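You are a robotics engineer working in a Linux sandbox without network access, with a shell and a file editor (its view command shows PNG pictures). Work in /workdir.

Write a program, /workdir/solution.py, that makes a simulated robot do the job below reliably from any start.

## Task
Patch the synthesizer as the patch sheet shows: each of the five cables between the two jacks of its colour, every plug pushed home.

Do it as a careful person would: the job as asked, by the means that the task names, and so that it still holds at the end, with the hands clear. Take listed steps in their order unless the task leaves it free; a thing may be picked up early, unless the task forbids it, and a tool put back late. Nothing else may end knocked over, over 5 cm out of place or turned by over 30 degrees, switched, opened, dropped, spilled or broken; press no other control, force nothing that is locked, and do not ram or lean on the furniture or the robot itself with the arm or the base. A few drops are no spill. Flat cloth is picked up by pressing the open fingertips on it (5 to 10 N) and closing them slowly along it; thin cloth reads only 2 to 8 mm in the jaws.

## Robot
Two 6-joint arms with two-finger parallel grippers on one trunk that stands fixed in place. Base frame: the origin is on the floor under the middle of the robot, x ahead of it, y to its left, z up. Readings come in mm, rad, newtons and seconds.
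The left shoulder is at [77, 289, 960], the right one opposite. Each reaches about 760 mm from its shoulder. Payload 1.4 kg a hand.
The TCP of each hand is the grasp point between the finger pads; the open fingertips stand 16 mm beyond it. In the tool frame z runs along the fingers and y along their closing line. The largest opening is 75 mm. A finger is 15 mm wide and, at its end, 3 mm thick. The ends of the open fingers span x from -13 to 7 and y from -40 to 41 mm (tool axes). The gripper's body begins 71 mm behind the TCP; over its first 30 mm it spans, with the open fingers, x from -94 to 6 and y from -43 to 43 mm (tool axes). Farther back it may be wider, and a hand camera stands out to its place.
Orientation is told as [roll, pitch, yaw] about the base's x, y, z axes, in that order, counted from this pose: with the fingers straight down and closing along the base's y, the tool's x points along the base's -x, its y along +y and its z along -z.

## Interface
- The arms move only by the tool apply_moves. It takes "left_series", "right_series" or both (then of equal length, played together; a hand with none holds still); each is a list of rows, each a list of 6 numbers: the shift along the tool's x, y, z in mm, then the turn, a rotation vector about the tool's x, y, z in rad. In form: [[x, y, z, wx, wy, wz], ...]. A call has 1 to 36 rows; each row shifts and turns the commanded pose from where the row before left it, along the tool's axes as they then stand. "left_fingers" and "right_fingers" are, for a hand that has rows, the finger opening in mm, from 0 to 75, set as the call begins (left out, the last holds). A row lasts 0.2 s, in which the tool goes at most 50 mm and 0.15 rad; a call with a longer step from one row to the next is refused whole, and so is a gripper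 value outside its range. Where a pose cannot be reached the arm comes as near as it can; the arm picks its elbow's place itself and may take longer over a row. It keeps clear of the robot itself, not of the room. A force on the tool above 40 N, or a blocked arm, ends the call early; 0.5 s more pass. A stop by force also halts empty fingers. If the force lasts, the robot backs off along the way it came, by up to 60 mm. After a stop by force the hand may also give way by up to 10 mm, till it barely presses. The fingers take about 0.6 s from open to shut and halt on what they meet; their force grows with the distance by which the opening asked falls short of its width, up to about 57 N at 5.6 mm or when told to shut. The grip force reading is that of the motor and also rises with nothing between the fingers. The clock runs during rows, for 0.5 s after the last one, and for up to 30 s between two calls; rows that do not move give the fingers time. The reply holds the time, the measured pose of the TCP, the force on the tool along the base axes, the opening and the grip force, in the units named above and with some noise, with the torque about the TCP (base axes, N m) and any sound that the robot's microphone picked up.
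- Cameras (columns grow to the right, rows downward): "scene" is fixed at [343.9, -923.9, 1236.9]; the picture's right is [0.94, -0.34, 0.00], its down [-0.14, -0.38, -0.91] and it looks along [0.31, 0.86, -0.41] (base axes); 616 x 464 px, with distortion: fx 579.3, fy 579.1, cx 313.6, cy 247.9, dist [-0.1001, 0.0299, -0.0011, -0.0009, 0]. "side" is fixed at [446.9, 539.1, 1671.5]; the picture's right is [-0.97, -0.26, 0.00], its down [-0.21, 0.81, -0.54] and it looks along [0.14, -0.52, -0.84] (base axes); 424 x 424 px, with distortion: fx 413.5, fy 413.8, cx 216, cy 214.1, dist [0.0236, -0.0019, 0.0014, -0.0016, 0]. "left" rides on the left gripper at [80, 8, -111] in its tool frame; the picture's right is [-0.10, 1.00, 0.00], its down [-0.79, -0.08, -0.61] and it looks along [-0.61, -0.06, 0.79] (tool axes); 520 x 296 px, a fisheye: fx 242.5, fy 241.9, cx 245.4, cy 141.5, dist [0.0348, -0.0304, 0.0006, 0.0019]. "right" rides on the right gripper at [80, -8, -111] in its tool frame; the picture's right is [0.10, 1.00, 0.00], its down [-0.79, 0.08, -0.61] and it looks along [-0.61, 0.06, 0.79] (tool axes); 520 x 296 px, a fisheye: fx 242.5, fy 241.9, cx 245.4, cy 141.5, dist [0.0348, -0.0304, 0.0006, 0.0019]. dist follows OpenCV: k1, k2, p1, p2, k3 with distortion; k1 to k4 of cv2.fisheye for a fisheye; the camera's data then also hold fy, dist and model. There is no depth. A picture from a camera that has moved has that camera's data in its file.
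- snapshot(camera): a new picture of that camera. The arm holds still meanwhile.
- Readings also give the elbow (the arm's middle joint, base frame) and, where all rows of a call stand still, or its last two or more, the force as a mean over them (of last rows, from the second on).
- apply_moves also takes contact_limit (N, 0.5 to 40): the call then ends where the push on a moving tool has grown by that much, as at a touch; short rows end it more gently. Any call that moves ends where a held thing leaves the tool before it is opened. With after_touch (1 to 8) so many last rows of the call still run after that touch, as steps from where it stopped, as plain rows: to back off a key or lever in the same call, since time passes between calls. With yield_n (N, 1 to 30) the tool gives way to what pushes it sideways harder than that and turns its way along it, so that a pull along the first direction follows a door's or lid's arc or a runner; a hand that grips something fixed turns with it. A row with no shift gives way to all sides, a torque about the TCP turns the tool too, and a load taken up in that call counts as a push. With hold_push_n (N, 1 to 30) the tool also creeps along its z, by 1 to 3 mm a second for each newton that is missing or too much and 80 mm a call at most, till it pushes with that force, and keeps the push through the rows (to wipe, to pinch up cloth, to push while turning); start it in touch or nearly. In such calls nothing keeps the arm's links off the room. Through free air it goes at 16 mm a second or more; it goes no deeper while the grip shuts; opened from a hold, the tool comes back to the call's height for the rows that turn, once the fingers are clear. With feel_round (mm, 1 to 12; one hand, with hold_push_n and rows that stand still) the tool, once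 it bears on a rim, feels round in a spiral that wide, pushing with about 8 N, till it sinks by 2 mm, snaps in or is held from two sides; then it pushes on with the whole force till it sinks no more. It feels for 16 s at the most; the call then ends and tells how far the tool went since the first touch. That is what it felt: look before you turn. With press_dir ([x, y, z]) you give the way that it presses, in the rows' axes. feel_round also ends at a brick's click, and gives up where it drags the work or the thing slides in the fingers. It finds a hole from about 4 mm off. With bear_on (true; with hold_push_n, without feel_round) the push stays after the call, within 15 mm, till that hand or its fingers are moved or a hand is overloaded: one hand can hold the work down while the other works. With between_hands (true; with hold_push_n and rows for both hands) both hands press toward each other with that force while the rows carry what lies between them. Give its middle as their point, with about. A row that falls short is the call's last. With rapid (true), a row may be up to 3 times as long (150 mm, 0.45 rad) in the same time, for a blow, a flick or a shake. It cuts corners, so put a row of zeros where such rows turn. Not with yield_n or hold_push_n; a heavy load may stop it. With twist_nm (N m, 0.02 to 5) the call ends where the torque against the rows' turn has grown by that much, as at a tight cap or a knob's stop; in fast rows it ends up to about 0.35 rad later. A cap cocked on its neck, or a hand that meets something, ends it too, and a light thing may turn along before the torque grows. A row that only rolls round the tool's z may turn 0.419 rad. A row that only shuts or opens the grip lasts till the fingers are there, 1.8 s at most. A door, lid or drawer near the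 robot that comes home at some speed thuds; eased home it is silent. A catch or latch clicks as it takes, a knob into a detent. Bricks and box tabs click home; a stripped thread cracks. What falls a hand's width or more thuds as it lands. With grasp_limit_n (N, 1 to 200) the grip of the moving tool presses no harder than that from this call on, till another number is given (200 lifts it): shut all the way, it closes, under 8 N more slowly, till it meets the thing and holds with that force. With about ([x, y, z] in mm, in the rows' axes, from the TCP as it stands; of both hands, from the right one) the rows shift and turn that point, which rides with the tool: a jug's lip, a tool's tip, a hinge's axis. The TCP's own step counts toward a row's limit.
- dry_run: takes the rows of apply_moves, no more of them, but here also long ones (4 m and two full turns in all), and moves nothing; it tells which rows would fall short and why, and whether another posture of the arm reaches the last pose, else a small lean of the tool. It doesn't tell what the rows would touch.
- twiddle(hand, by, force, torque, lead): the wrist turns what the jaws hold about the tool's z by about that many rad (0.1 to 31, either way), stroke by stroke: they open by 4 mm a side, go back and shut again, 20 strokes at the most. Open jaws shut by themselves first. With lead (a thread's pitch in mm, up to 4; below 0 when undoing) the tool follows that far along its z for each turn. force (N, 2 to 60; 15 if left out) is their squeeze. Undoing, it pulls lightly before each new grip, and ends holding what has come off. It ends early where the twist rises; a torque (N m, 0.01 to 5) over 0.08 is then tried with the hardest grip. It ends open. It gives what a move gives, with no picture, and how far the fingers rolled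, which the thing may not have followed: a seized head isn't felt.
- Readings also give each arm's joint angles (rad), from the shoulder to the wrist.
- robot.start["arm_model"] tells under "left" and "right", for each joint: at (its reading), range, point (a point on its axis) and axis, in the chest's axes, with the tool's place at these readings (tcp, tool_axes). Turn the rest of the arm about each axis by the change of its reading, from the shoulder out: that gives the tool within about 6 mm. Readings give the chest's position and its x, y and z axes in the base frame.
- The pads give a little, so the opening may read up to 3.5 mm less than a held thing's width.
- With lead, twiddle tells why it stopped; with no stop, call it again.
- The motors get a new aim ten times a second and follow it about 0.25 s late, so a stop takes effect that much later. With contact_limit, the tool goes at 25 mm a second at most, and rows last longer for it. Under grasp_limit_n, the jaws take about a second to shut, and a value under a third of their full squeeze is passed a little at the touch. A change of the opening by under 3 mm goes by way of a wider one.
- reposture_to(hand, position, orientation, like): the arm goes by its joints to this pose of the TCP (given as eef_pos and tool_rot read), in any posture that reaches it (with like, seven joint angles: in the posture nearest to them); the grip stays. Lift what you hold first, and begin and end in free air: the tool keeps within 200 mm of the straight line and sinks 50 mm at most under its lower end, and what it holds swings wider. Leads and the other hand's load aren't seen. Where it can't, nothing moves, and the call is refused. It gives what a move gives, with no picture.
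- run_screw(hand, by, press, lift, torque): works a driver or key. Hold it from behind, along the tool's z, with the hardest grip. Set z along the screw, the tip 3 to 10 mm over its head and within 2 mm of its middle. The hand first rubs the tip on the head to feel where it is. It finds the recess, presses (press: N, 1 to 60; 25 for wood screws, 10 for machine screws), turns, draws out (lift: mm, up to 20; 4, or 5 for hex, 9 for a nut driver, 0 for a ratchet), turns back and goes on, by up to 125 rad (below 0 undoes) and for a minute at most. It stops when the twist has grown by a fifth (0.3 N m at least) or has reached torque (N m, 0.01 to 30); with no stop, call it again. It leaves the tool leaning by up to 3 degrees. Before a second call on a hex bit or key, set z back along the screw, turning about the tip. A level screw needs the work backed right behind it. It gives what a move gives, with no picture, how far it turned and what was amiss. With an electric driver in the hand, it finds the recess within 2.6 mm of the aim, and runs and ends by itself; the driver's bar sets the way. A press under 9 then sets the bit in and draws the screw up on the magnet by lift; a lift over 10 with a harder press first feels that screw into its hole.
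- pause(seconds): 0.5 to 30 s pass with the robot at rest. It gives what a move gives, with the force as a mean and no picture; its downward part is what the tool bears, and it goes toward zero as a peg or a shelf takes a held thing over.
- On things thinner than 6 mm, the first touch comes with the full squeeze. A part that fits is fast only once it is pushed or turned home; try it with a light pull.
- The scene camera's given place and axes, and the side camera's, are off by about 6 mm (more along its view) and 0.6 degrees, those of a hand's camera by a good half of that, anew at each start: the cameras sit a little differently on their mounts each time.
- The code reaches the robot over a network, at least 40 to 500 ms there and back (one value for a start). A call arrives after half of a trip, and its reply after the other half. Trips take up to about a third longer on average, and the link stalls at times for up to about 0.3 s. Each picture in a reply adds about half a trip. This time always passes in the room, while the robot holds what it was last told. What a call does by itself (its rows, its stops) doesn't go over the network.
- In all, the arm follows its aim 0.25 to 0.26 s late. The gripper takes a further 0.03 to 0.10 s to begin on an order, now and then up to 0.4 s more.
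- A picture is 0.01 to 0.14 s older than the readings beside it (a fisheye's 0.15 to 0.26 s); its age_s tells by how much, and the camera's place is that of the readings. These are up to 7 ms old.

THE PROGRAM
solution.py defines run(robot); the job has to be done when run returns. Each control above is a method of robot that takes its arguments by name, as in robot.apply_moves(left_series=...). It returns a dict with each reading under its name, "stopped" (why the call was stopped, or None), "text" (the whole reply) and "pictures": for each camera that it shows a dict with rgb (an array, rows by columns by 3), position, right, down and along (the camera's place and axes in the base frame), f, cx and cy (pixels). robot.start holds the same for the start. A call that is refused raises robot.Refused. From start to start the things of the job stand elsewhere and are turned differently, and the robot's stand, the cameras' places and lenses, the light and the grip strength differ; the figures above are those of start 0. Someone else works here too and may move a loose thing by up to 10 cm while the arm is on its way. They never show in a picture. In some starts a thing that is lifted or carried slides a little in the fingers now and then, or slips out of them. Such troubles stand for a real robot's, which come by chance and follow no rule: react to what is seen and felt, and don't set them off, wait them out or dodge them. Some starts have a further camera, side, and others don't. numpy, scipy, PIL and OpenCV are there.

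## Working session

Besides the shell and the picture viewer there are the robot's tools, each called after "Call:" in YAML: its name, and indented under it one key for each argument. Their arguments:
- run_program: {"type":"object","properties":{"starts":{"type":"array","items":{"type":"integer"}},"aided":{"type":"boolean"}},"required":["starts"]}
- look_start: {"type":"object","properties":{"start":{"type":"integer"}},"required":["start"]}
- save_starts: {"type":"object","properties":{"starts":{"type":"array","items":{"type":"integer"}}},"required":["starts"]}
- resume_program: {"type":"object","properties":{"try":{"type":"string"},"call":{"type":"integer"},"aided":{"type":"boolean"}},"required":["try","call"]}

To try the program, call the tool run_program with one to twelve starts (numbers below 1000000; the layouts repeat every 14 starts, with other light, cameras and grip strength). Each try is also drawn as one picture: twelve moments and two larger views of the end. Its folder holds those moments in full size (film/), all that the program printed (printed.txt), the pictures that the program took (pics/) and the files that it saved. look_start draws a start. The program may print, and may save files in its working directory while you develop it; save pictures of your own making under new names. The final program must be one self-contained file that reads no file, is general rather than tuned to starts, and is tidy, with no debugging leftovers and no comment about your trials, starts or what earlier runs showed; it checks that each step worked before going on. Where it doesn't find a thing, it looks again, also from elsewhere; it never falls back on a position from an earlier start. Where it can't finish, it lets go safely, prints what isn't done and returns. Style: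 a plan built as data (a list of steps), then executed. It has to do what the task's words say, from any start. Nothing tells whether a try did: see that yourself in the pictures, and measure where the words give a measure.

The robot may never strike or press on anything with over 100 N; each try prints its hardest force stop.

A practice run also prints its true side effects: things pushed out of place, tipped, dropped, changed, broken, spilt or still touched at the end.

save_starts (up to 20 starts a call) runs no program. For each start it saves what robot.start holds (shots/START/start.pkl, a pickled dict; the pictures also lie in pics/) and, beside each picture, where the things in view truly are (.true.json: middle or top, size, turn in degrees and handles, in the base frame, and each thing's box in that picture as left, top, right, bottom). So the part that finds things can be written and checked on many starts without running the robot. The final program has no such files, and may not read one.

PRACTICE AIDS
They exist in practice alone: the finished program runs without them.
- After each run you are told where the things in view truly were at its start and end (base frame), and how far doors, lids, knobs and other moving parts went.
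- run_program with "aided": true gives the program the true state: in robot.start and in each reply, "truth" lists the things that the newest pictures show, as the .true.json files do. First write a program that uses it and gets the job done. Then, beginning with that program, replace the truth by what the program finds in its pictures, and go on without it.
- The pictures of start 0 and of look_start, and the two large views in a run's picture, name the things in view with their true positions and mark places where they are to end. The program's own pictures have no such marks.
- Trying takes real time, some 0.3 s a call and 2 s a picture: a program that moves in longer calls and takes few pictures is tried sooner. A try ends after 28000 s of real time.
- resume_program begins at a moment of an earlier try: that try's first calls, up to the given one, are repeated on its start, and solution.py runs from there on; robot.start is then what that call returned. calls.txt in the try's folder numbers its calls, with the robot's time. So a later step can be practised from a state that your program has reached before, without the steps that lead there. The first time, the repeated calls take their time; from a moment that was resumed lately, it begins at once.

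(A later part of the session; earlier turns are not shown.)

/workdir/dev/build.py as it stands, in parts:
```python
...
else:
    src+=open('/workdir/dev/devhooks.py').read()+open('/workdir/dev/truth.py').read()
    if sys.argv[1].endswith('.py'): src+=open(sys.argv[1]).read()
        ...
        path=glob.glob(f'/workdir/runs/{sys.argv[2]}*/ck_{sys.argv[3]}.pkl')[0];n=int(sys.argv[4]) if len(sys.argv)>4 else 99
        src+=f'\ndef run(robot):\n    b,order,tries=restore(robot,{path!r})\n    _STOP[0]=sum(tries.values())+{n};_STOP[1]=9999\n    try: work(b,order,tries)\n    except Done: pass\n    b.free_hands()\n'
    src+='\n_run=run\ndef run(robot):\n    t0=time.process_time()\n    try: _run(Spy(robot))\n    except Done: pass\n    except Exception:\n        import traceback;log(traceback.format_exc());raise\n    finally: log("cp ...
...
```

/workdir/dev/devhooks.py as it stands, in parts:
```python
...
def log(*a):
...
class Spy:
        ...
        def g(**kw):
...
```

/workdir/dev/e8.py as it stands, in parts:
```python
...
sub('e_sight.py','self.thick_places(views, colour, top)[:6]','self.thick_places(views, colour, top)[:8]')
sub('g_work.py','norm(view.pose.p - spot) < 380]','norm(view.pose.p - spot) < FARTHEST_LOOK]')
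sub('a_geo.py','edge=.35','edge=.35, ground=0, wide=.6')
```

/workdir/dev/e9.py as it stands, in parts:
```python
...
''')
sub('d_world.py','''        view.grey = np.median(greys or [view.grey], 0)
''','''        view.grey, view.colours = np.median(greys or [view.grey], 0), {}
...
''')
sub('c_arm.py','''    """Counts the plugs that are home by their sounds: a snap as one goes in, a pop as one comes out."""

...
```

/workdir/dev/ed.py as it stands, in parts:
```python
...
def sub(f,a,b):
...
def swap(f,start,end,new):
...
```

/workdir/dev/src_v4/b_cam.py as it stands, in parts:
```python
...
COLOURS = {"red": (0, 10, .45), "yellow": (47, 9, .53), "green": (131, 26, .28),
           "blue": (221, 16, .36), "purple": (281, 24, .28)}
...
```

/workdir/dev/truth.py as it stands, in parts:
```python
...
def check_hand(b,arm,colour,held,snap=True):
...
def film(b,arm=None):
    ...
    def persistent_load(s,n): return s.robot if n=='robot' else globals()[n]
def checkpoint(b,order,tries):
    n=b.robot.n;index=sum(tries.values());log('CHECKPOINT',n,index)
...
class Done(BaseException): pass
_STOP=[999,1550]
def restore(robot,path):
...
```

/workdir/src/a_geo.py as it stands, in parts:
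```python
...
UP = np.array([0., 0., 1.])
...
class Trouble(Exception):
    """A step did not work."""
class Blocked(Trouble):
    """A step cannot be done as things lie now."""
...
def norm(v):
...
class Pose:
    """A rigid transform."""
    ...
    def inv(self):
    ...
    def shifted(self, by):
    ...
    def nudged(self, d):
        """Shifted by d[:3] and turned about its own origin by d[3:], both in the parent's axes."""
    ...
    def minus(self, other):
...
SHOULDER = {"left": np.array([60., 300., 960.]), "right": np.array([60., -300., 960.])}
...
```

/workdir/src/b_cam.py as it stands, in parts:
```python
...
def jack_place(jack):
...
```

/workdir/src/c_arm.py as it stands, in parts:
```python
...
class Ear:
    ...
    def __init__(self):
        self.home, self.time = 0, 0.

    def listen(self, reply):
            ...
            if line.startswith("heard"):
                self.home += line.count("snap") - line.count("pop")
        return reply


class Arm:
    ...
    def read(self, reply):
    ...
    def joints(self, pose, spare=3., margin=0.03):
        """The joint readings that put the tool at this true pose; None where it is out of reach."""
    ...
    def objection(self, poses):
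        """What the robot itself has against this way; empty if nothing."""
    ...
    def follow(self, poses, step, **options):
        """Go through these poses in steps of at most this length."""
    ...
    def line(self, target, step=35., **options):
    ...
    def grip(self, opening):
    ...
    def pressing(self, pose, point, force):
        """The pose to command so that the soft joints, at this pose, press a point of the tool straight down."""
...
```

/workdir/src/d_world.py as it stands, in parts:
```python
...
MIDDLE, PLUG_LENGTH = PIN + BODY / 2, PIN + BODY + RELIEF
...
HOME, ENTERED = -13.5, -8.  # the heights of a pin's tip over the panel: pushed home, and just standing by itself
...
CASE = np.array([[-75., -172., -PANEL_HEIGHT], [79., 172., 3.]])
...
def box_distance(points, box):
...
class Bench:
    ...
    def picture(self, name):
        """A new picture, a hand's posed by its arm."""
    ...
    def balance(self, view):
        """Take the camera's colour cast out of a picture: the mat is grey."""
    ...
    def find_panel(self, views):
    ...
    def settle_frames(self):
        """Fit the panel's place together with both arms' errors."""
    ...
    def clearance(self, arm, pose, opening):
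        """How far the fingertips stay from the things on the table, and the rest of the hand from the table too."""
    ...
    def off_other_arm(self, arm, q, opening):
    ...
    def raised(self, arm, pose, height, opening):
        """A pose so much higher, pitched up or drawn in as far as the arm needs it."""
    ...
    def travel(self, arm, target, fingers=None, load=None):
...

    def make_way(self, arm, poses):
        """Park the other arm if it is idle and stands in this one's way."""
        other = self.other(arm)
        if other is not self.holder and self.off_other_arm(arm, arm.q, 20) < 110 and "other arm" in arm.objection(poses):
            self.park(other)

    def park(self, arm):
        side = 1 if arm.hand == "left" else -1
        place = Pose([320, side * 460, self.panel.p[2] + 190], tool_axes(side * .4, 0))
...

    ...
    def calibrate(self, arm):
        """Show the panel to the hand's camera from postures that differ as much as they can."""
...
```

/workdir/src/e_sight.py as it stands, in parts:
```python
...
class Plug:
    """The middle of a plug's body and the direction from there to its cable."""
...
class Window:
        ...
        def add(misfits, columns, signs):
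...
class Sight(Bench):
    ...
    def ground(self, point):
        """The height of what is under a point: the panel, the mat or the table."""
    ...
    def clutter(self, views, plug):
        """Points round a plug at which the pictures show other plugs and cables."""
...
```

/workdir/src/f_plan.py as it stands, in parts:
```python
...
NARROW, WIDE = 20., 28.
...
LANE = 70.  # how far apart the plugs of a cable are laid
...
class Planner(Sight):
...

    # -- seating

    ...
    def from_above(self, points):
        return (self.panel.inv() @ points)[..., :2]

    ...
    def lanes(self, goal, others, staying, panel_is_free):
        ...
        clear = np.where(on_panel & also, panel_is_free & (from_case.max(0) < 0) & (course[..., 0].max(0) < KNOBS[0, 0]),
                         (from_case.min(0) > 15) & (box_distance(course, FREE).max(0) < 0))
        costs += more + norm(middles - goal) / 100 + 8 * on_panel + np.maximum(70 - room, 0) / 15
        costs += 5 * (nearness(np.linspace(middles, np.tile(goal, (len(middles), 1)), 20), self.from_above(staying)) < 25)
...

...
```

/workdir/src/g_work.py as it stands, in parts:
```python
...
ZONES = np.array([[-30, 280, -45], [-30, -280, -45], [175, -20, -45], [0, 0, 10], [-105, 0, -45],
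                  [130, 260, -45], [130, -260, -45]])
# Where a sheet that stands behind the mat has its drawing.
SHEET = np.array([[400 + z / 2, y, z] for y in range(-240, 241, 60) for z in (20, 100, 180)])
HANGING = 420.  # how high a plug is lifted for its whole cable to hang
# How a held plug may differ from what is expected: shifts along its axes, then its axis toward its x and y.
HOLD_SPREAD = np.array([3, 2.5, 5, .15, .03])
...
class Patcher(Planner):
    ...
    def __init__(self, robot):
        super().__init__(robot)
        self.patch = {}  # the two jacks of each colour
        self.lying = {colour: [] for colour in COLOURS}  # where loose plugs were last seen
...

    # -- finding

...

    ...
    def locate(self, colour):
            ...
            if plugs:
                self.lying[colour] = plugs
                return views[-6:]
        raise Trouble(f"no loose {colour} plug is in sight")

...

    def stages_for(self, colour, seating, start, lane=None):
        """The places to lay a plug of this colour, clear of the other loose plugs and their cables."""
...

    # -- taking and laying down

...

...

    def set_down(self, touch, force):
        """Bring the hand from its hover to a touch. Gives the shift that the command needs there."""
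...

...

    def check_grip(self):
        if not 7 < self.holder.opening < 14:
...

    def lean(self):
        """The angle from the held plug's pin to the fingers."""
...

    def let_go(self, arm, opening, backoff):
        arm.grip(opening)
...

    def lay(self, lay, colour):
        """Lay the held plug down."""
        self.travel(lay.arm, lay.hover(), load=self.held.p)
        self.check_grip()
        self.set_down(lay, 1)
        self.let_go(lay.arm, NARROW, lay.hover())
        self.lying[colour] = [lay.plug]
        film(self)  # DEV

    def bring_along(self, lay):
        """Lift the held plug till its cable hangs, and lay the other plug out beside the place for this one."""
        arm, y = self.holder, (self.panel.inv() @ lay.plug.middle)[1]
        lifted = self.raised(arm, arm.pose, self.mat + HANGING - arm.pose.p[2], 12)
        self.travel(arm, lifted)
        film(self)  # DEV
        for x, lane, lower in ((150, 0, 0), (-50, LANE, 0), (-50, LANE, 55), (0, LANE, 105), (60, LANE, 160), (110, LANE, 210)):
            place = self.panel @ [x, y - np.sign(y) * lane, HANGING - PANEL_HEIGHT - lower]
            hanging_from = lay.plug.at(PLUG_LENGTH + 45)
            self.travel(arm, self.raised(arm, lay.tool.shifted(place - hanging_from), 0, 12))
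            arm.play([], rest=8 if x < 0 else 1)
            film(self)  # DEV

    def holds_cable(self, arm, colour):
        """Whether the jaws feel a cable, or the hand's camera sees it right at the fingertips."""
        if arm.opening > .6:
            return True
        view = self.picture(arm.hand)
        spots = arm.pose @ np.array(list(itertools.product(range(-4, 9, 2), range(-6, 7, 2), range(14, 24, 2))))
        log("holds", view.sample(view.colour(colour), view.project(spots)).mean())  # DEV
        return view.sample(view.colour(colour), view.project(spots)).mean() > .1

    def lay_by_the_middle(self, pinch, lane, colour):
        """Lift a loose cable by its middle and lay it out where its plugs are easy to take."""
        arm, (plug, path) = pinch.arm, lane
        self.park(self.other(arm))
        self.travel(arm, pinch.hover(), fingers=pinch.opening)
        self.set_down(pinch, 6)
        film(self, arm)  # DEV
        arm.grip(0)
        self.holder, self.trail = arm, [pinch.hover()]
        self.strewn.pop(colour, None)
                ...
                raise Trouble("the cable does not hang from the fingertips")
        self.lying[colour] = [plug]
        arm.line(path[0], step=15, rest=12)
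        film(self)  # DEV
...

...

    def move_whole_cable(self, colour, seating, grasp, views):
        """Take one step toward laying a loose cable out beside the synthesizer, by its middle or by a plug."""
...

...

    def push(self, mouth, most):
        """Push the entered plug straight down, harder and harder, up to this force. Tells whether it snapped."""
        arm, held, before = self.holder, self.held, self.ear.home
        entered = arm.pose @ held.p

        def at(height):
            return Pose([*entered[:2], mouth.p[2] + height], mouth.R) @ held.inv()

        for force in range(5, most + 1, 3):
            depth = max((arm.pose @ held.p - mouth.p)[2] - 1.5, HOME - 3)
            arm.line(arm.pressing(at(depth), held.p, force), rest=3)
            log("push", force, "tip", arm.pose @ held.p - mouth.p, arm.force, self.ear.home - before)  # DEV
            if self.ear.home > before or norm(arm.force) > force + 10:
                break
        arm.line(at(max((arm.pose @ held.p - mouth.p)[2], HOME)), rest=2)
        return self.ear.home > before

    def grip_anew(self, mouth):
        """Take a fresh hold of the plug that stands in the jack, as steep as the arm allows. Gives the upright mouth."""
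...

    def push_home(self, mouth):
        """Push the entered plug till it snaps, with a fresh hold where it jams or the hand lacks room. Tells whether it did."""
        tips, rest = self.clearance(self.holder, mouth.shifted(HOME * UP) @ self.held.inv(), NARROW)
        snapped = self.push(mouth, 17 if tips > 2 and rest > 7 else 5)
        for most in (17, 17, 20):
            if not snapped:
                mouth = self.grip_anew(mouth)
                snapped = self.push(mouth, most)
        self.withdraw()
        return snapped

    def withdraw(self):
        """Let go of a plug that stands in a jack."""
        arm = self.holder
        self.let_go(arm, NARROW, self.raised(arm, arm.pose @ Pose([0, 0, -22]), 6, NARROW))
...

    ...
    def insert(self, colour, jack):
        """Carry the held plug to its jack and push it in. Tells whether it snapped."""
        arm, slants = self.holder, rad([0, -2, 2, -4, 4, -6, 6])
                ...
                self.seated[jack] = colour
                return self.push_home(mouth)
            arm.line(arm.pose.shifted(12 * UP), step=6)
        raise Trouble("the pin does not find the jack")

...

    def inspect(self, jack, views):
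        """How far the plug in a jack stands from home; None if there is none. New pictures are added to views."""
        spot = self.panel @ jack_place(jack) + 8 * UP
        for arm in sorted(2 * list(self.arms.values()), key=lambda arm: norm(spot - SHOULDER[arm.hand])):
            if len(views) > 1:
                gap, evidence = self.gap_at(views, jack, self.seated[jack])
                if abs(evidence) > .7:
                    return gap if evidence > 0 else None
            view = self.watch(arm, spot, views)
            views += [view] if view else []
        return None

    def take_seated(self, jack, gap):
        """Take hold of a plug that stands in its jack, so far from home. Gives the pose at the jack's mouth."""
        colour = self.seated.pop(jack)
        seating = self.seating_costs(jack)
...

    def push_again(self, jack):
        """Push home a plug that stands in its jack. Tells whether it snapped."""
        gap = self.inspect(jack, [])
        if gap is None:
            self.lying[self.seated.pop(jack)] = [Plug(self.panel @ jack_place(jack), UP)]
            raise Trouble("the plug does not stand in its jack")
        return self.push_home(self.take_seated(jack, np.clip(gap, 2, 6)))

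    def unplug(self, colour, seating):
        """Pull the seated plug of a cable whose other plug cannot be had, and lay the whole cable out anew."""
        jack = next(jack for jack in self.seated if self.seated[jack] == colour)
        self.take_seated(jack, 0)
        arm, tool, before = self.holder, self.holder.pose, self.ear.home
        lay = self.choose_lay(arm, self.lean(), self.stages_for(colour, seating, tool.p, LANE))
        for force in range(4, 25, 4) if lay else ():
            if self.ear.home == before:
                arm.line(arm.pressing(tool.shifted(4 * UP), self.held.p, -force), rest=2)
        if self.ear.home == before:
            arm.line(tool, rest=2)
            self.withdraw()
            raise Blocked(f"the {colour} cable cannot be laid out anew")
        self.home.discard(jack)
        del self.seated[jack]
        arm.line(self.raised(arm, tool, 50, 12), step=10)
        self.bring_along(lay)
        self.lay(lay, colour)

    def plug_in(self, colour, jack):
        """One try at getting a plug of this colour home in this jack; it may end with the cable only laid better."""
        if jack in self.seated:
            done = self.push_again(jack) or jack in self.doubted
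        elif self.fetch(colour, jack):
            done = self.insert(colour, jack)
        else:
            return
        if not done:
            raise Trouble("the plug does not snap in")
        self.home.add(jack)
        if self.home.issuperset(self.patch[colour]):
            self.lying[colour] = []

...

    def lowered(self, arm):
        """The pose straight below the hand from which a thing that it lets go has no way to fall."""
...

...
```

```bash
cd /workdir; cat src/e_sight.py; diff <(sed -n '/def lanes\|def stages/,+3p' dev/src_v5/f_plan.py) /dev/null | head -5; cat dev/mock.py | head -80
```

```text
# ---------------------------------------------------------------- seeing plugs

# The coloured parts of a plug along its axis: from, to, radius.
SECTIONS = ((PIN, PIN + BODY, PLUG_RADIUS), (PIN + BODY, PLUG_LENGTH, 3.1), (PLUG_LENGTH, PLUG_LENGTH + 7, CABLE_RADIUS))
# Where plugs are looked for (panel frame).
FARTHEST_LOOK = 460.
REACH = np.array([[-300., -640., -200.], [268., 640., 400.]])


class Plug:
    """The middle of a plug's body and the direction from there to its cable."""

    def __init__(self, middle, back):
        self.middle, self.back = np.array(middle, float), unit(back)
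        self.tip = self.at(0)

    def at(self, distance):
        return self.middle + (distance - MIDDLE) * self.back

    def lowest(self):
        rim = PLUG_RADIUS * np.hypot(*self.back[:2])
        return min(self.tip[2] - PIN_RADIUS / 2, self.at(PIN)[2] - rim, self.at(PIN + BODY)[2] - rim)


def outside_plug(eye, rays, middles, backs, sections=SECTIONS):
    """By how much each ray misses each of these plugs (plugs by rays); below 0 where it hits."""
    tips = middles - MIDDLE * backs - eye
    cos = backs @ rays.T
    sin = np.sqrt(np.maximum(1 - cos * cos, 1e-6))
    across = abs(np.cross(backs, tips) @ rays.T) / sin
    along = (cos * (tips @ rays.T) - (backs * tips).sum(1)[:, None]) / sin
    misses = []
    for start, end, radius in sections:
        bulge = abs(cos) * np.sqrt(np.maximum(radius ** 2 - across ** 2, 0))
        misses.append(np.maximum(across - radius, np.maximum(start * sin - along, along - end * sin) - bulge))
    return np.min(misses, 0)


class Window:
    """The pixels of a picture round a place, with how much each one tells about a plug of one colour."""

    def __init__(self, view, colour, panel, place, radius=42.):
        self.eye, self.doubt = view.pose.p, np.hypot(view.doubt, view.spread * norm(place - panel.p))
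        distance = norm(place - self.eye)
        self.pixel = distance / view.f[0]
        centre, half = view.project(place), radius / self.pixel * 1.2
        stride = max(1, int(.9 / self.pixel))
        u, v = np.meshgrid(*[np.arange(max(0, int(c - half)), min(n, int(c + half)), stride)
                             for c, n in zip(centre, view.size)])
        u, v = u.ravel(), v.ravel()
        self.rays = view.rays(np.stack([u, v], -1))
        self.value = view.colour(colour)[v, u]
        others = cv2.dilate((view.cable_pixels() > (view.colour(colour) > .2)).astype(np.uint8), np.ones((3, 3)))
        hidden = (view.clear[v, u] == 0) | (others[v, u] > 0) | screened(panel, self.eye, self.eye + distance * self.rays)
        self.weight = np.where(hidden, self.value > .5, 1.) * (self.rays @ unit(place - self.eye) > distance / np.hypot(distance, radius))
        self.shift = np.zeros(3)

    def cover(self, middles, backs, softness, pixels=np.s_[:]):
        miss = outside_plug(self.eye + self.shift, self.rays[pixels], middles, backs)
        return 1 / (1 + np.exp(np.clip(miss / max(softness, .4 * self.pixel), -30, 30)))

    def near(self, plug, reach):
        miss = outside_plug(self.eye + self.shift, self.rays, plug.middle[None], plug.back[None])[0]
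        return np.flatnonzero((miss < reach) & (self.weight > 0))

    def agreement(self, plug):
        """The share of the plug's body that is in sight, how much of that has the colour, and how much round it."""
        arguments = (self.eye + self.shift, self.rays, plug.middle[None], plug.back[None])
        body, whole = outside_plug(*arguments, SECTIONS[:1])[0], outside_plug(*arguments)[0]
        inner = (body < -self.pixel / 2) & (self.weight > 0)
        rim = (whole > 1.2 * self.pixel) & (body < 3 + 1.2 * self.pixel) & (self.weight > 0)
        stem = (whole < -self.pixel / 4) & (body > 2) & (self.weight > 0)
        in_sight = inner.sum() / max((body < -self.pixel / 2).sum(), 1)
        return np.array([in_sight] + [(self.value[part].sum() + 2 * usual) / (part.sum() + 2)
                                      for part, usual in ((inner, .5), (rim, .2), (stem, .7))])


def fit_plug(windows, plug, prior, softness=(2., 2., 1.2, 1.2, .6, .6, 0, 0, 0, 0)):
    """Move a plug till its outline matches all windows. prior(plug) gives further misfits, in sigmas."""
    steps, count = np.vstack([np.zeros(6), np.diag([.05] * 3 + [.003] * 3)]), len(windows)
    for window in windows:
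        window.shift = np.zeros(3)
    for soft in softness:
        variants = [Plug(plug.middle + s[:3], plug.back + s[3:]) for s in steps]
        middles, backs = np.array([p.middle for p in variants]), np.array([p.back for p in variants])
        info, pull = np.diag([.01] * 3 + [4.] * 3 + [0.] * 3 * count), np.zeros(6 + 3 * count)

        def add(misfits, columns, signs):
            J = ((misfits[1:] - misfits[0]) / steps[1:].sum(1)[:, None])[signs[0]] * signs[1][:, None]
            info[np.ix_(columns, columns)] += J @ J.T
            pull[columns] -= J @ misfits[0]

        add(np.array([prior(p) for p in variants]), np.arange(6), (np.arange(6), np.ones(6)))
        for i, window in enumerate(windows):
            pixels, own = window.near(plug, 4 * max(soft, window.pixel)), 6 + 3 * i + np.arange(3)
            add(window.cover(middles, backs, soft, pixels) - window.value[pixels], np.r_[:6, own],
                (np.r_[:6, :3], np.r_[np.ones(6), -np.ones(3)]))
            info[own, own] += window.doubt ** -2
            pull[own] -= window.shift / window.doubt ** 2
        step = np.linalg.solve(info, pull)
        step /= max(1, norm(step[:3]) / 4, norm(step[3:6]) / .25)
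        plug = Plug(plug.middle + step[:3], plug.back + step[3:6])
        for i, window in enumerate(windows):
            window.shift = window.shift + step[6 + 3 * i:9 + 3 * i]
    plug.spread = np.linalg.inv(info)[:3, :3]
    return plug


def plug_evidence(windows, plug):
    """How well the windows bear a plug out: about 1 for each that shows it, below 0 for each that denies it."""
    total = 0.
    for window in windows:
        in_sight, inner, rim, stem = window.agreement(plug)
        strain = max(norm(window.shift) / window.doubt - 2, 0)
        total += min(1.5 * in_sight, 1) * min(1.35 / window.pixel, 1) ** 2 * max(1 - 3 * (1 - inner) - 1.5 * rim - .8 * (1 - stem) - .3 * strain, -1)
    return total


def sphere_directions(count):
    z = np.linspace(-1, 1, count)
    turn = 2.39996 * np.arange(count)
    return np.stack([np.sqrt(1 - z * z) * np.cos(turn), np.sqrt(1 - z * z) * np.sin(turn), z], -1)


class Sight(Bench):
    """Finds plugs and cables in pictures."""

    def ground(self, point):
        """The height of what is under a point: the panel, the mat or the table."""
        local = (self.panel.inv() @ point)[:2]
        if box_distance(local, CASE[:, :2]) < 0:
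            return self.panel.p[2]
        return self.panel.p[2] + (MAT if box_distance(local, MAT[:, :2]) < 5 else TABLE)[1, 2]

    def flat(self, plug):
        """How far a plug is from lying flat on the ground, in sigmas."""
        return np.array([(plug.middle[2] - PLUG_RADIUS - self.ground(plug.middle)) / .3, plug.back[2] / .005])

    def resting(self, plug):
        """A plug most likely touches the ground, and most likely lies flat."""
        height, slope = (plug.lowest() - self.ground(plug.middle)) / 1.2, plug.back[2] / .06
        return np.array([height / (1 + (height / 2) ** 2) ** .4, slope / (1 + (slope / 1.5) ** 2) ** .45])

    def thick_places(self, views, colour, top):
        """Places at which the pictures show this colour as thick as a plug's body."""
        widths = [cv2.distanceTransform((v.colour(colour) > .45).astype(np.uint8), cv2.DIST_L2, 5) for v in views]
        widest = [cv2.dilate(w, np.ones((5, 5))) for w in widths]
        heights, found = self.mat + np.r_[PLUG_RADIUS, -60:top:3], []
        for view, width in zip(views, widths):
            ridge = cv2.GaussianBlur(width, (0, 0), 1.5)
            for pixel in np.argwhere((ridge == cv2.dilate(ridge, np.ones((7, 7)))) & (width > 1.3))[:, ::-1]:
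                points = view.on_level(np.tile(pixel, (len(heights), 1)), heights)
                local = self.panel.inv() @ points
                score = .4 * (heights == heights[0]) - .002 * abs(heights - self.mat)
                for other, wide in zip(views, widest):
                    pixel_size = norm(points - other.pose.p) / other.f[0]
                    radius = (other.sample(wide, other.project(points)) - .5) * pixel_size
                    match = np.maximum(1 - (np.maximum(5.8 - radius, .8 * (radius - 5.8)) / (1.8 + pixel_size)) ** 2, -1)
                    counts = self.in_sight(other, points) & (norm(points - other.pose.p) < FARTHEST_LOOK) | (other is view)
                    score += np.where(counts, match, np.maximum(match, 0))
                score[(box_distance(local, CASE) < 0) | (box_distance(local, REACH) > 0)
                      | ((local[:, 0] > CASE[0, 0]) & (heights < self.mat - 8))] = -9
                found += [(score.max(), points[score.argmax()]), (score[0], points[0])]
        places = []
        for score, point in sorted(found, key=lambda f: -f[0]):
            if score > .6 and all(norm(point - p) > 12 for p in places):
                places.append(point)
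        return places

    def plug_at(self, views, colour, place):
        """The plug that fits the pictures best about this place, with the evidence for it."""
        windows = [Window(view, colour, self.panel, place) for view in views if norm(view.pose.p - place) < FARTHEST_LOOK]
        windows = [window for window in windows if window.weight.any()]
        backs = np.vstack([sphere_directions(140)[42:], [heading(a) for a in rad(np.arange(0, 360, 15))]])
        misfit = np.zeros(len(backs))
        for window in windows:
            pixels = np.flatnonzero(window.weight)[::3]
            cover = window.cover(np.tile(place, (len(backs), 1)), backs, 1.5, pixels)
            misfit += ((cover - window.value[pixels]) ** 2).sum(1) * window.pixel ** 2
        back, level, fits = backs[misfit.argmin()], backs[-24:][misfit[-24:].argmin()], []
        starts = [(level, self.flat), (-level, self.flat), (back, self.resting), (back * [-1, -1, 1], self.resting)]
        for start, prior in starts + [(-back, self.resting)] * int(back[2] > .3):
            plug = fit_plug(windows, Plug(place, start), prior)
            evidence = plug_evidence(windows, plug)
            fits.append((evidence + .2 * (prior == self.flat), evidence, plug))
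        return max(fits, key=lambda fit: fit[0])[1:]

    def loose_plugs(self, views, colour, top=130.):
        """The plugs of this colour that the pictures show outside the jacks, the surest first."""
        taken = [self.panel @ (jack_place(jack) + [0, 0, BODY / 2]) for jack in self.seated]
        found = []

        def try_at(place):
            if any(norm(place - p) < 14 for p in taken + [plug.middle for _, plug in found]):
                return None
            evidence, plug = self.plug_at(views, colour, place)
            log(f"    {colour} at {self.panel.inv() @ plug.middle} heading {np.degrees(azimuth(plug.back)):.0f} rise {np.degrees(np.arcsin(plug.back[2])):.0f} evidence {evidence:.2f}")  # DEV
            found.extend([(evidence, plug)] * int(evidence > .5))
            return plug

        places = self.thick_places(views, colour, top)[:8]
        for place, plug in [(place, try_at(place)) for place in places]:
            if plug and len(found) + list(self.seated.values()).count(colour) < 2 and place[2] < self.mat + 10:
                for side in (-15, 15):  # two plugs side by side show as one
                    try_at(plug.middle + side * np.cross(plug.back, UP))
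        plugs = []
        for evidence, plug in sorted(found, key=lambda f: -f[0]):
            plug.evidence = evidence
            if all(norm(plug.middle - p) > 11 for p in taken + [other.middle for other in plugs]):
                plugs.append(plug)
        return plugs[:2 - list(self.seated.values()).count(colour)]

    def clutter(self, views, plug):
        """Points round a plug at which the pictures show other plugs and cables."""
        steps = np.arange(-48., 49, 3)
        grid = np.array(list(itertools.product(steps, steps, (2, 6, 10, 15, 21, 28))))
        grid = (grid + [*plug.middle[:2], self.ground(plug.middle)]).reshape(len(steps), -1, 3)
        shown, denied = 0, False
        for view in views:
            own = outside_plug(view.pose.p, unit(grid - view.pose.p).reshape(-1, 3), plug.middle[None], plug.back[None]) < 2.5
            seen = self.in_sight(view, grid) & ~own.reshape(grid.shape[:2])
            coloured = view.sample(cv2.dilate(view.cable_pixels(), np.ones((3, 3))), view.project(grid)) > 0
            shown, denied = shown + (seen & coloured), denied | (seen & ~coloured)
        return grid[(shown > 1) & ~denied]

    def cable_on_mat(self, views, colour, least):
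        """Points along a cable where at least so many pictures show it on the mat, and its direction at each."""
        grid = self.panel @ plane_grid(*MAT.T[:2], 1.5, CABLE_RADIUS - PANEL_HEIGHT)
        shown, denied = np.zeros(grid.shape[:2]), np.zeros(grid.shape[:2])
        for view in views:
            seen = self.in_sight(view, grid) & (norm(grid - view.pose.p) < 450)
            value = view.sample(view.colour(colour), view.project(grid)) * seen
            shown += cv2.dilate(value, np.ones((3, 3))) > .35
            denied += cv2.erode(seen.astype(np.uint8), np.ones((7, 7))) * (cv2.dilate(value, np.ones((7, 7))) < .2)
        cloud, points, tangents = grid[(shown >= least) & (shown > 2 * denied)], [], []
        for point in cloud[::3]:
            if all(norm(point - other) > 8 for other in points[-60:]):
                near = cloud[norm(cloud - point) < 9]
                if len(near) > 10:
                    spreads, axes = np.linalg.eigh(np.cov(near.T))
                    if spreads[2] > 2 * spreads[1]:
                        points.append(point + axes[:, 1] * ((near.mean(0) - point) @ axes[:, 1]))
                        tangents.append(axes[:, 2])
        return np.reshape(points, (-1, 3)), np.reshape(tangents, (-1, 3))
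1,4d0
<     def stages(self, seating, start, others, anchor=None, lane=None):
<         """Places to lay a plug that comes from start, with their costs, such that it can be taken in a direct grasp.
< 
<         With an anchor, where its other end is seated, the plug should point away from there. With a lane, its
from lib import *
import os
os.makedirs('/tmp/mock',exist_ok=True);os.chdir('/tmp/mock')
if os.path.exists('log.txt'): os.remove('log.txt')
import lib
exec(open('/workdir/dev/devhooks.py').read(),lib.__dict__)
from lib import *
from lib import _TRUTH
class Mock:
    Refused=RuntimeError
    def __init__(s,st):
        s.start=pickle.load(open(f'/workdir/shots/{st}/start.pkl','rb'));s.t=0
        s.pose={h:toolpose(s.start,h) for h in HANDS};s.w={h:75. for h in HANDS}
        s.mount={h:s.pose[h].inv()@View(h,s.start['pictures'][h]).given for h in HANDS}
        for c in s.start['pictures']:
            for t in json.load(open(f'/workdir/shots/{st}/pics/000_{c}.true.json'))['things']:
                if 'synth' in t['name']: s.panel=Pose(np.array(t['centre'])+[0,0,17],rot([0,0,rad(t['yaw']+90)]))@Pose([-2,0,0])
        if not hasattr(s,'panel'): s.panel=Pose([523,-50,794])
        s.tex=cv2.imread('/workdir/dev/face0.png')[::-1,::-1].copy()
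    def reply(s):
        r=dict(t=round(s.t,1),stopped=None,text='',pictures={})
        for h in HANDS:
            q=inverse(h,s.pose[h])[0];m=-1 if h=='left' else 1
            r[h+'_eef_pos']=s.pose[h].p;r[h+'_tool_rot']=Rotation.from_matrix(s.pose[h].R@DOWN_POSE.T).as_euler('xyz');r[h+'_ft_force']=[0,0,0];r[h+'_gripper_width']=s.w[h]
            r[h+'_joint angles']=[m*q[0],q[1],0,q[2],q[3],np.pi/2-m*q[4],m*q[5]]
        return r
    def apply_moves(s,**k):
        for h in HANDS:
            for row in k.get(h+'_series',[]):
                assert norm(row[:3])<=50 and norm(row[3:])<=.15
                s.pose[h]=s.pose[h]@Pose(row[:3],rot(row[3:]));s.t+=.2
            if h+'_fingers' in k: s.w[h]=k[h+'_fingers']
        s.t+=.5
        return s.reply()
    def dry_run(s,**k): return dict(text='every row is in reach')
    def reposture_to(s,hand,position,orientation,like=None):
        s.pose[hand]=Pose(position,Rotation.from_euler('xyz',orientation).as_matrix()@DOWN_POSE);return s.reply()
    def snapshot(s,camera):
        d=dict(s.start['pictures'][camera])
        if camera in HANDS:
            c=s.pose[camera]@s.mount[camera];d.update(position=c.p,right=c.R[:,0],down=c.R[:,1],along=c.R[:,2])
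            v=View(camera,d);uv=np.stack(np.meshgrid(np.arange(1040),np.arange(592)),-1)/2-.25
            P=(s.panel.inv()@v.on_level(uv,s.panel.p[2])).astype(np.float32)
            d['rgb']=cv2.resize(cv2.remap(s.tex,(P[...,1]-FACE_Y[0])*2-.5,(P[...,0]-FACE_X[0])*2-.5,cv2.INTER_LINEAR,borderValue=(90,90,90)),(520,296),interpolation=cv2.INTER_AREA)
        return dict(pictures={camera:d},text='')
```

```bash
cd /workdir; cat dev/ed.py; cat > dev/e10.py <<'EOF'
from ed import *
G='g_work.py'
sub(G,'''                  [130, 260, -45], [130, -260, -45]])''','''                  [130, 260, -45], [130, -260, -45], [-30, 480, -45], [-30, -480, -45]])''')
sub(G,'''HANGING = 420.  # how high a plug is lifted for its whole cable to hang
''','''HANGING = 470.  # how high a plug is lifted for its whole cable to hang
CAGE = 16.5  # an opening in which a plug lies free but cannot swing round
UNSEEN, MISSING = 3., 99.  # what a plug's distance from home is taken to be if it cannot be seen, and if it is gone
''')
swap(G,'        self.patch = {}  # the two','    # -- finding','''        self.patch, self.order = {}, []  # the two jacks of each colour, and the order of the colours
        self.behind = set()  # the cables that are still to be brought out from behind the synthesizer
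        self.lying = {colour: [] for colour in COLOURS}  # where loose plugs were last seen
        self.strewn = {}  # points along each cable that has not been touched yet
        self.home, self.doubted = set(), Counter()  # the jacks whose plugs are home, and how often that was doubted
        self.checked = False  # whether all plugs have been looked at since the last was touched
        self.held, self.spread = None, None  # the held plug's pose in the tool frame, and how unsure that is
        self.setbacks, self.moves = Counter(), Counter()  # for each colour: failed steps, and times it was laid anew
        self.dragged = False  # whether the last thing done to a whole cable was to drag it

''')
swap(G,'    def stages_for(','    # -- taking and laying down','''    def litter(self, colours):
        """Points on the loose plugs and cables of these colours."""
        points = [plug.at(s) for colour in colours for plug in self.lying[colour] for s in range(0, 200, 30)]
        return np.reshape(points + [point for colour in colours for point in self.strewn.get(colour, ())], (-1, 3))

    def stages_for(self, colour, jack, plug, caged=False):
        """The places to lay this plug on its way to the jack."""
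        own = [other.at(s) for other in self.lying[colour] for s in (0, 30) if norm(other.middle - plug.middle) > 45]
        others = np.vstack([self.litter(set(COLOURS) - {colour}), *own])
        return self.stages(plug, self.panel @ jack_place(jack), others, self.anchor(colour), caged)

    def lanes_for(self, colour):
        """The places to lay out the cable of this colour; the bare panel may serve to pass it from hand to hand."""
        goal = self.panel @ np.mean([jack_place(jack) for jack in self.patch[colour]], 0)
        later = self.order[self.order.index(colour) + 1:]
        on_panel = any(self.ground(plug.middle) > self.mat for plug in self.lying[colour])
        return self.lanes(goal, self.litter(set(COLOURS) - {colour}), self.litter(later), not self.seated and not on_panel)

''')
swap(G,'    def set_down(','    def check_grip','''    def set_down(self, touch, force, share=.2):
        """Bring the hand to a touch, by way of this share of its hover. Gives the shift that the command needs there."""
        arm, hover = touch.arm, touch.hover()
        near = touch.tool.nudged(share * hover.minus(touch.tool))
        arm.line(near, step=10, rest=2)
        trim = .7 * (near.p - arm.pose.p) * [1, 1, 0]
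        if arm.joints(touch.tool.shifted(trim - 2 * UP), 0, 0) is None:
            trim = np.zeros(3)
        target = touch.tool.shifted(trim)
        if touch.height < 1.5:
            target = arm.pressing(target.shifted(-2 * UP), [0, 0, 16], force)
        with contextlib.suppress(Trouble):
            arm.line(target, step=4, rest=2)
        log("set down off by", arm.pose.minus(touch.tool) * [1, 1, 1, 57, 57, 57])  # DEV
        return trim

    def take(self, grasp, colour):
        """Pick a plug up."""
        self.park(self.other(grasp.arm))
        self.travel(grasp.arm, grasp.hover(), fingers=grasp.opening)
        self.close_on(grasp, colour, .2)
        self.trail = [self.holder.aim]

    def close_on(self, grasp, colour, share):
        """Go down on the plug under the hand, shut the jaws and lift it."""
        arm, plug = grasp.arm, grasp.plug
        grasp = self.refit(grasp, colour)
        self.set_down(grasp, 3, share)
        arm.grip(0)
        if not 7 < arm.opening < 14:
            opening = arm.opening
            self.let_go(arm, grasp.opening, grasp.hover())
            raise Trouble(f"the plug's body is not in the jaws (they read {opening:.1f} mm)")
        self.holder, self.trail = arm, [grasp.hover()]
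        self.held, self.spread = grasp.held, HOLD_SPREAD * (1 + grasp.deeper / 13)
        self.lying[colour] = [other for other in self.lying[colour] if other is not plug] or [plug]
        self.strewn.pop(colour, None)
        arm.line(grasp.hover(), step=15, rest=2)
        check_hand(self, arm, colour, grasp.held)  # DEV
        self.check_grip()

''')
sub(G,'''        self.close_on(grasp, colour, .2)
        self.trail = [self.holder.aim]
''','''        self.close_on(grasp, colour, .2)
''')
swap(G,'    def lean(self):','    def let_go','')
swap(G,'    def lay(self, lay, colour):','    def holds_cable','''    def lay(self, lay, colour):
        """Lay the held plug down."""
        self.travel(lay.arm, lay.hover(), load=self.held.p)
        self.check_grip()
        self.set_down(lay, 1)
        self.let_go(lay.arm, NARROW, lay.hover())
        self.lying[colour] = [lay.plug]
        film(self)  # DEV

    def change_grasp(self, lay, take, colour):
        """Lay the held plug down, turn the hand over it with the jaws a little open, and take it again."""
        arm = lay.arm
        self.travel(arm, lay.hover(), load=self.held.p)
        self.check_grip()
        trim = self.set_down(lay, 1)
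        arm.grip(CAGE)
        self.holder = self.held = None
        self.lying[colour].append(take.plug)
        leans = np.linspace(lay.lean - np.arcsin(lay.plug.back[2]), take.lean, 8)
        arm.follow([Grasp(self, arm, take.plug, lean).tool.shifted(trim + 2 * UP) for lean in leans], 8, rest=2)
        film(self)  # DEV
        take.opening = CAGE
        self.close_on(take, colour, .07)

    def bring_along(self, haul, colour):
        """Lift the held plug till its cable hangs, and lay the cable out, its other plug first."""
        arm = self.holder
        self.travel(arm, self.raised(arm, arm.pose, self.mat + HANGING - arm.pose.p[2], 12))
        film(self)  # DEV
        self.travel(arm, haul.path[0])
        self.check_grip()
        self.lying[colour] = [haul.other]
        arm.line(haul.path[1], step=15, rest=8)
        film(self)  # DEV
        arm.follow(haul.path[2:], 15)
        self.trail = [arm.aim]
        film(self)  # DEV
        self.lay(haul.lay, colour)
        self.lying[colour].append(haul.other)

''')
sub(G,'arm, (plug, path) = pinch.arm, lane','arm, (plugs, path) = pinch.arm, lane')
sub(G,'''        self.lying[colour] = [plug]
        arm.line(path[0], step=15, rest=12)''','''        self.lying[colour] = plugs
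        arm.line(path[0], step=15, rest=12)''')
swap(G,'    def move_whole_cable(','    # -- seating','''    def move_by_cable(self, colour, seating, views):
        """Lay a loose cable out by its middle, or else draw it nearer. Tells whether either could be done."""
        points, tangents, off_middle = self.trace(colour, views)
        pinch, drag = self.choose_pinch(points, tangents, off_middle), None
        lane = pinch and self.choose_lane(pinch, seating, self.lanes_for(colour))
        if not lane or pinch.cost > 2.4 - self.setbacks[colour] / 5 and not self.dragged:
            drag = self.choose_drag(points, off_middle)
        self.dragged = bool(drag)
        if drag:
            self.drag(drag)
        elif lane:
            self.lay_by_the_middle(pinch, lane, colour)
            self.moves[colour] += 1
        return bool(drag or lane)

    def lay_out(self, colour, seating, grasps, views):
        """Take a step toward laying a loose cable out where its plugs are easy to take. Tells whether there was one."""
        haul = None
        for grasp in sorted(filter(None, grasps), key=lambda grasp: grasp.cost):
            haul = self.choose_haul(grasp.arm, grasp.held, seating, self.lanes_for(colour))
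            if haul:
                break
        if not (haul and grasp.bite > 2.3 and self.setbacks[colour] % 3 < 2) and self.move_by_cable(colour, seating, views):
            return True
        if haul:
            self.take(grasp, colour)
            self.bring_along(haul, colour)
            self.moves[colour] += 1
        return bool(haul)

    def grasps_for(self, colour, seating, views):
        return [self.choose_grasp(plug, seating, self.clutter(views, plug)) for plug in self.lying[colour]]

    def bring_out(self, colour, jack):
        """One try at getting a cable out from behind the synthesizer. Tells whether it lies beside it."""
        views, seating = self.locate(colour), self.seating_costs(jack)
        if not any(map(self.hemmed_in, self.lying[colour])):
            self.behind.remove(colour)
        elif not self.lay_out(colour, seating, self.grasps_for(colour, seating, views), views):
            raise Trouble(f"no hand gets at the {colour} cable")
        return colour not in self.behind

    def fetch(self, colour, jack):
        """Take a plug so that it can go into the jack, or else make that easier. Tells whether a plug is held."""
        views, seating, place = self.locate(colour), self.seating_costs(jack), self.panel @ jack_place(jack)
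        for plug, own in itertools.product(self.lying[colour], self.patch[colour]):
            if plug.back[2] > .8 and norm(self.panel.inv() @ plug.tip - jack_place(own) - ENTERED * UP) < 10:
                self.seated[own] = colour
                return False
        grasps = self.grasps_for(colour, seating, views)
        grasp = min(filter(None, grasps), key=lambda g: g.cost + norm(g.point - place) / 12, default=None)
        awkward = not all(g and g.bite > 2.3 for g in grasps) and (self.moves[colour] < 2 or grasp is None)
        if self.anchor(colour) is None and awkward and self.lay_out(colour, seating, grasps, views):
            return False
        if grasp and self.take_for(grasp, colour, jack, seating):
            return self.holder is not None
        if self.anchor(colour) is None and not awkward and self.lay_out(colour, seating, grasps, views):
            return False
        if self.anchor(colour) is None or self.setbacks[colour] < 2:
            raise Blocked(f"no hand gets at a {colour} plug")
        self.unplug(colour, seating)
        return False

    def take_for(self, grasp, colour, jack, seating):
        """Take a plug in a direct grasp, at once or by way of another; or else lay it for one. Tells whether any could be done."""
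        turn = lay = None
        if not grasp.direct and grasp.lean > 0 and self.setbacks[colour] % 3 < 2:
            turn = self.choose_turn(grasp.arm, grasp.lean, seating, self.stages_for(colour, jack, grasp.plug, True))
        if not grasp.direct and not turn:
            lay = self.choose_lay(grasp.arm, grasp.lean, seating, self.stages_for(colour, jack, grasp.plug))
            if not lay:
                return False
        self.take(grasp, colour)
        if turn:
            self.change_grasp(*turn, colour)
        elif lay:
            self.lay(lay, colour)
        return True

''')
swap(G,'    def push(self, mouth, most):','    def grip_anew','''    def push(self, mouth, most):
        """Push the entered plug straight down, harder and harder, till it snaps or up to this force."""
        arm, held, before = self.holder, self.held, self.ear.snaps
        entered = arm.pose @ held.p

        def at(height):
            return Pose([*entered[:2], mouth.p[2] + height], mouth.R) @ held.inv()

        for force in range(5, most + 1, 3):
            depth = max((arm.pose @ held.p - mouth.p)[2] - 1.5, HOME - 3)
            arm.line(arm.pressing(at(depth), held.p, force), rest=3)
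            log("push", force, "tip", arm.pose @ held.p - mouth.p, arm.force, self.ear.snaps - before)  # DEV
            if self.ear.snaps > before or norm(arm.force) > force + 10:
                break
        arm.line(at(max((arm.pose @ held.p - mouth.p)[2], HOME)), rest=2)

''')
swap(G,'    def push_home(self, mouth):','    def withdraw','''    def push_home(self, mouth):
        """Push the entered plug till it snaps, with a fresh hold where it jams or the hand lacks room, and let go."""
        before = self.ear.snaps
        with contextlib.suppress(Trouble):
            self.park(self.other(self.holder))
        tips, rest = self.clearance(self.holder, mouth.shifted(HOME * UP) @ self.held.inv(), NARROW)
        self.push(mouth, 17 if tips > 2 and rest > 7 else 5)
        for most in (17, 17, 20):
            if self.ear.snaps == before:
                mouth = self.grip_anew(mouth)
                self.push(mouth, most)
        self.withdraw()

''')
sub(G,'"""Carry the held plug to its jack and push it in. Tells whether it snapped."""','"""Carry the held plug to its jack and push it in."""')
sub(G,'''                return self.push_home(mouth)
''','''                self.push_home(mouth)
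                return
''')
swap(G,'    def inspect(self, jack, views):','    def take_seated','''    def inspect(self, jack, views):
        """How far the plug in a jack stands from home; one that seems to stand out is looked at again. Adds to the views."""
        spot, gap = self.panel @ jack_place(jack) + 8 * UP, UNSEEN
        arms = sorted(self.arms.values(), key=lambda arm: norm(spot - SHOULDER[arm.hand]))
        for arm in [arms[0], *arms, arms[1], None]:
            if len(views) > 1:
                fitted, evidence = self.gap_at(views, jack, self.seated[jack])
                gap = fitted if evidence > .7 else MISSING if evidence < -1.5 else UNSEEN
                if gap < 2.6 or gap != UNSEEN and abs(evidence) > 2:
                    break
            view = arm and self.watch(arm, spot, views)
            views += [view] if view else []
        return gap

''')
swap(G,'    def push_again(self, jack):','    def lowered','''    def push_again(self, jack):
        """Push home a plug that stands in its jack."""
        gap = self.inspect(jack, [])
        if gap == MISSING:
            self.lying[self.seated.pop(jack)] = [Plug(self.panel @ jack_place(jack), UP)]
            raise Trouble("the plug does not stand in its jack")
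        self.push_home(self.take_seated(jack, np.clip(gap, 1, 6)))

    def unplug(self, colour, seating):
        """Pull the seated plug of a cable whose other plug cannot be had, and lay the whole cable out anew."""
        jack = next(jack for jack in self.seated if self.seated[jack] == colour)
        self.take_seated(jack, 0)
        arm, tool = self.holder, self.holder.pose
        haul = self.choose_haul(arm, self.held, seating, self.lanes_for(colour))
        for force in range(6, 31, 4) if haul else ():
            if arm.pose.p[2] < tool.p[2] + 7:
                arm.line(arm.pressing(tool.shifted(5 * UP), self.held.p, -force), rest=2)
        if arm.pose.p[2] < tool.p[2] + 7 or not 7 < arm.opening < 14:
            arm.line(tool, rest=2)
            self.withdraw()
            raise Blocked(f"the {colour} cable cannot be laid out anew")
        self.home.discard(jack)
        del self.seated[jack]
        arm.line(self.raised(arm, tool, 50, 12), step=10)
        self.bring_along(haul, colour)

    def plug_in(self, colour, jack):
        """One try at getting a plug of this colour home in this jack. Tells whether it is; else the cable may lie better."""
        self.checked, before = False, self.ear.snaps
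        if jack in self.seated:
            self.push_again(jack)
        elif self.fetch(colour, jack):
            self.insert(colour, jack)
        else:
            return False
        if self.ear.snaps == before:
            if self.inspect(jack, []) > (4 if self.doubted[jack] else 2.6):
                self.doubted[jack] += 1
                raise Trouble("the plug does not snap in")
            self.ear.home += 1
        self.home.add(jack)
        if self.home.issuperset(self.patch[colour]):
            self.lying[colour] = []
        return True

    def review(self, closely=False):
        """Take those plugs as no longer home that were heard to pop or are seen to stand out. Tells whether all is well."""
        popped, views = len(self.home) - self.ear.home, []
        gaps = {jack: self.inspect(jack, views) for jack in sorted(self.home) if popped > 0 or closely}
        ranked = sorted(gaps, key=lambda jack: 2 * self.doubted[jack] - gaps[jack])
        loose = [jack for i, jack in enumerate(ranked) if i < popped or gaps[jack] > 4 and self.doubted[jack] < 2]
        if gaps: log("POPPED" if loose else "REVIEWED", loose, gaps)  # DEV
        self.home.difference_update(loose)
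        self.doubted.update(loose)
        self.ear.home = len(self.home)
        return not loose

    def check_all(self, *_):
        """Look at every plug that should be home, and clear the hands. Tells whether all are."""
        self.checked = True
        well = self.review(closely=True)
        self.free_hands()
        return well

    # -- when something has gone wrong

    def recover(self, colour, jack):
        """After a step has failed: take a held plug back the way it came and lay it down, and clear the hands."""
        arm = self.holder
        if arm and self.held and 7 < arm.opening < 14 and jack not in self.seated:
            with contextlib.suppress(Trouble):
                self.park(self.other(arm))
                reached = np.argmin([norm(pose.p - arm.pose.p) for pose in self.trail])
                arm.follow(self.trail[reached::-1], 15)
                pose = arm.pose @ self.held
                stages = self.stages_for(colour, jack, Plug(pose @ [0, 0, MIDDLE], pose.R[:, 2]))
                lay = self.choose_lay(arm, lean_of(self.held), self.seating_costs(jack), stages)
                if lay:
                    self.lay(lay, colour)
        if self.holder and self.held:
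            self.lying[colour] = [Plug([*arm.pose.p[:2], self.ground(arm.pose.p)], UP)]
        self.free_hands()

''')
C='c_arm.py'
sub(C,'self.home, self.time = 0, 0.','self.snaps, self.home, self.time = 0, 0, 0.')
sub(C,'''                self.home += line.count("snap")''','''                self.snaps += line.count("snap")
                self.home += line.count("snap")''')
D='d_world.py'
swap(D,'    def make_way(self, arm, poses):','    def park(','''    def make_way(self, arm, poses):
        """Park the other arm if it is idle and stands in this one's way."""
        other, q = self.other(arm), arm.joints(poses[-1], -3, -.02)
        if other is not self.holder and q is not None and self.off_other_arm(arm, arm.q, 20) < 110:
            if self.off_other_arm(arm, q, 12) < 12 or "other arm" in arm.objection(poses):
                self.park(other)

''')
F='f_plan.py'
sub(F,'''                         (from_case.min(0) > 15) & (box_distance(course, FREE).max(0) < 0))''','''                         (from_case.min(0) > 15) & (box_distance(course, FREE).max(0) < 0)
                         & (abs(middles[:, 1]) > CASE[1, 1] + LANE))''')
sub(F,'return (self.panel.inv() @ points)[..., :2]','return (self.panel.inv() @ points)[..., :2]')
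EOF
cd dev && python e10.py; cd ..; cat > src/z_run.py <<'EOF'


# ---------------------------------------------------------------- the plan

Step = namedtuple("Step", "text action colour jack")
MOST_TRIES, MOST_TO_BRING_OUT = 26, 8  # for each cable
MOST_TIME = 3300.  # seconds


def prepare(bench):
    """Find the synthesizer, calibrate both arms on it, see where the cables lie and read the sheet."""
    first_views = [bench.picture(name) for name in bench.fixed]
    bench.find_panel(first_views)
    for view in first_views:
        bench.balance(view)
    for arm in bench.arms.values():
        bench.calibrate(arm)
    bench.settle_frames()
    bench.patch = bench.read_sheet(first_views + bench.survey())
    bench.behind = {colour for colour in bench.patch if any(map(bench.hemmed_in, bench.lying[colour]))}
    bench.order = cable_order(bench)


def loose_side(bench, colour):
    """How far to the left of the panel's middle a cable's loose plugs lie."""
    return np.mean([bench.from_above(plug.middle)[1] for plug in bench.lying[colour]] or [0])


def cable_order(bench):
    """The cables on the side that those from behind will span, the inner one first; then those; then the rest."""
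    side = np.sign(sum(jack_place(jack)[1] for colour in bench.behind for jack in bench.patch[colour]) or 1)
    beside = sorted(set(bench.patch) - bench.behind, key=lambda colour: abs(loose_side(bench, colour)))
    first = [colour for colour in beside if side * loose_side(bench, colour) > 0]
    return list(dict.fromkeys(first + sorted(bench.behind) + beside))


def make_plan(bench):
    """The steps that are left.

    Cables are brought out from behind the synthesizer while the panel is bare. Then it goes cable by cable, the
    nearer jack first; but an IN jack waits for the OUT jack that it would bar. A look at all plugs comes last.
    """
    wanted, plan = {}, []
    for colour in bench.order:
        side = np.sign(loose_side(bench, colour))
        for jack in sorted(bench.patch[colour], key=lambda jack: -side * jack_place(jack)[1]):
            if jack not in bench.home:
                wanted[jack] = colour
        if colour in bench.behind:
            outer = max(bench.patch[colour], key=lambda jack: abs(jack_place(jack)[1]))
            plan.append(Step(f"the {colour} cable out from behind the synthesizer", bench.bring_out, colour, outer))
    while wanted:
        jack = next(jack for jack in wanted if jack[0] == "OUT" or ("OUT", jack[1]) not in wanted)
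        colour = wanted.pop(jack)
        plan.append(Step(f"a {colour} plug into {jack[0]} jack {jack[1] + 1}", bench.plug_in, colour, jack))
    if plan or not bench.checked:
        plan.append(Step("a look at all plugs", bench.check_all, None, None))
    return plan


def postpone(bench, colour):
    """Let the next unfinished cable go first."""
    order = bench.order
    later = [other for other in order[order.index(colour) + 1:] if not bench.home.issuperset(bench.patch[other])]
    if later:
        order.remove(colour)
        order.insert(order.index(later[0]) + 1, colour)


def attempt(bench, step):
    """Try a step once, and clear up if it fails. Tells whether it is done."""
    try:
        return step.action(step.colour, step.jack)
    except (Trouble, ArithmeticError, LookupError, ValueError, TypeError, AttributeError) as trouble:
        log("TROUBLE", trouble, "" if isinstance(trouble, Trouble) else __import__("traceback").format_exc())  # DEV
        print(f"{step.text}: {trouble}")
        bench.recover(step.colour, step.jack)
        bench.setbacks[step.colour] += 1
        if step.action == bench.plug_in and (isinstance(trouble, Blocked) or bench.setbacks[step.colour] % 5 == 0):
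            postpone(bench, step.colour)
        return False


def carry_out(bench, plan, tries):
    """Do the steps in turn, till one is not done or undoes an earlier one."""
    for step in plan:
        checkpoint(bench, tries)  # DEV
        log("=========", step.text)  # DEV
        done = attempt(bench, step)
        tries[step.colour] += 1
        if tries[step.colour] >= MOST_TO_BRING_OUT:
            bench.behind.discard(step.colour)
        if tries[step.colour] >= MOST_TRIES and step.colour in bench.order and not done:
            bench.order.remove(step.colour)
        if not bench.review() or not done:
            return


def work(bench, tries):
    while bench.ear.time < MOST_TIME and (plan := make_plan(bench)):
        carry_out(bench, plan, tries)


def run(robot):
    bench = Patcher(robot)
    try:
        prepare(bench)
        work(bench, Counter())
    except Trouble as trouble:
        print(trouble)
    if bench.panel:
        bench.free_hands()
    left = [f"a {colour} plug into {row} jack {column + 1}" for colour, jacks in bench.patch.items()
            for row, column in jacks if (row, column) not in bench.home]
    print("Not done: " + "; ".join(left or ["the whole patch"]) if left or not bench.patch else "All plugs are home.")
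EOF
python - <<'EOF'
import re
p='/workdir/dev/truth.py';s=open(p).read()
s=s.replace("def checkpoint(b,order,tries):","def checkpoint(b,tries):\n    order=b.order")
s=s.replace("_STOP=[999,1550]","_STOP=[999,1750]")
open(p,'w').write(s)
p='/workdir/dev/build.py';s=open(p).read()
s=s.replace("work(b,order,tries)","work(b,tries)")
open(p,'w').write(s)
EOF
cat dev/lib.py | head -20; python dev/build.py dev && echo built
```

```text
W='/workdir/src/'
def sub(f,a,b):
    s=open(W+f).read(); assert s.count(a)==1,(f,s.count(a),a); open(W+f,'w').write(s.replace(a,b))
def swap(f,start,end,new):
    s=open(W+f).read(); i=s.index(start); j=s.index(end,i+1) if end else len(s); open(W+f,'w').write(s[:i]+new+s[j:])
import glob,pickle,time,sys,json
for _f in sorted(glob.glob('/workdir/src/[a-y]_*.py')): exec(compile(open(_f).read(),_f,'exec'))
from mont import mont
np.set_printoptions(precision=2,suppress=True,linewidth=170)
def toolpose(s,h): return Pose(s[h+'_eef_pos'],Rotation.from_euler('xyz',s[h+'_tool_rot']).as_matrix()@DOWN_POSE)
built
```

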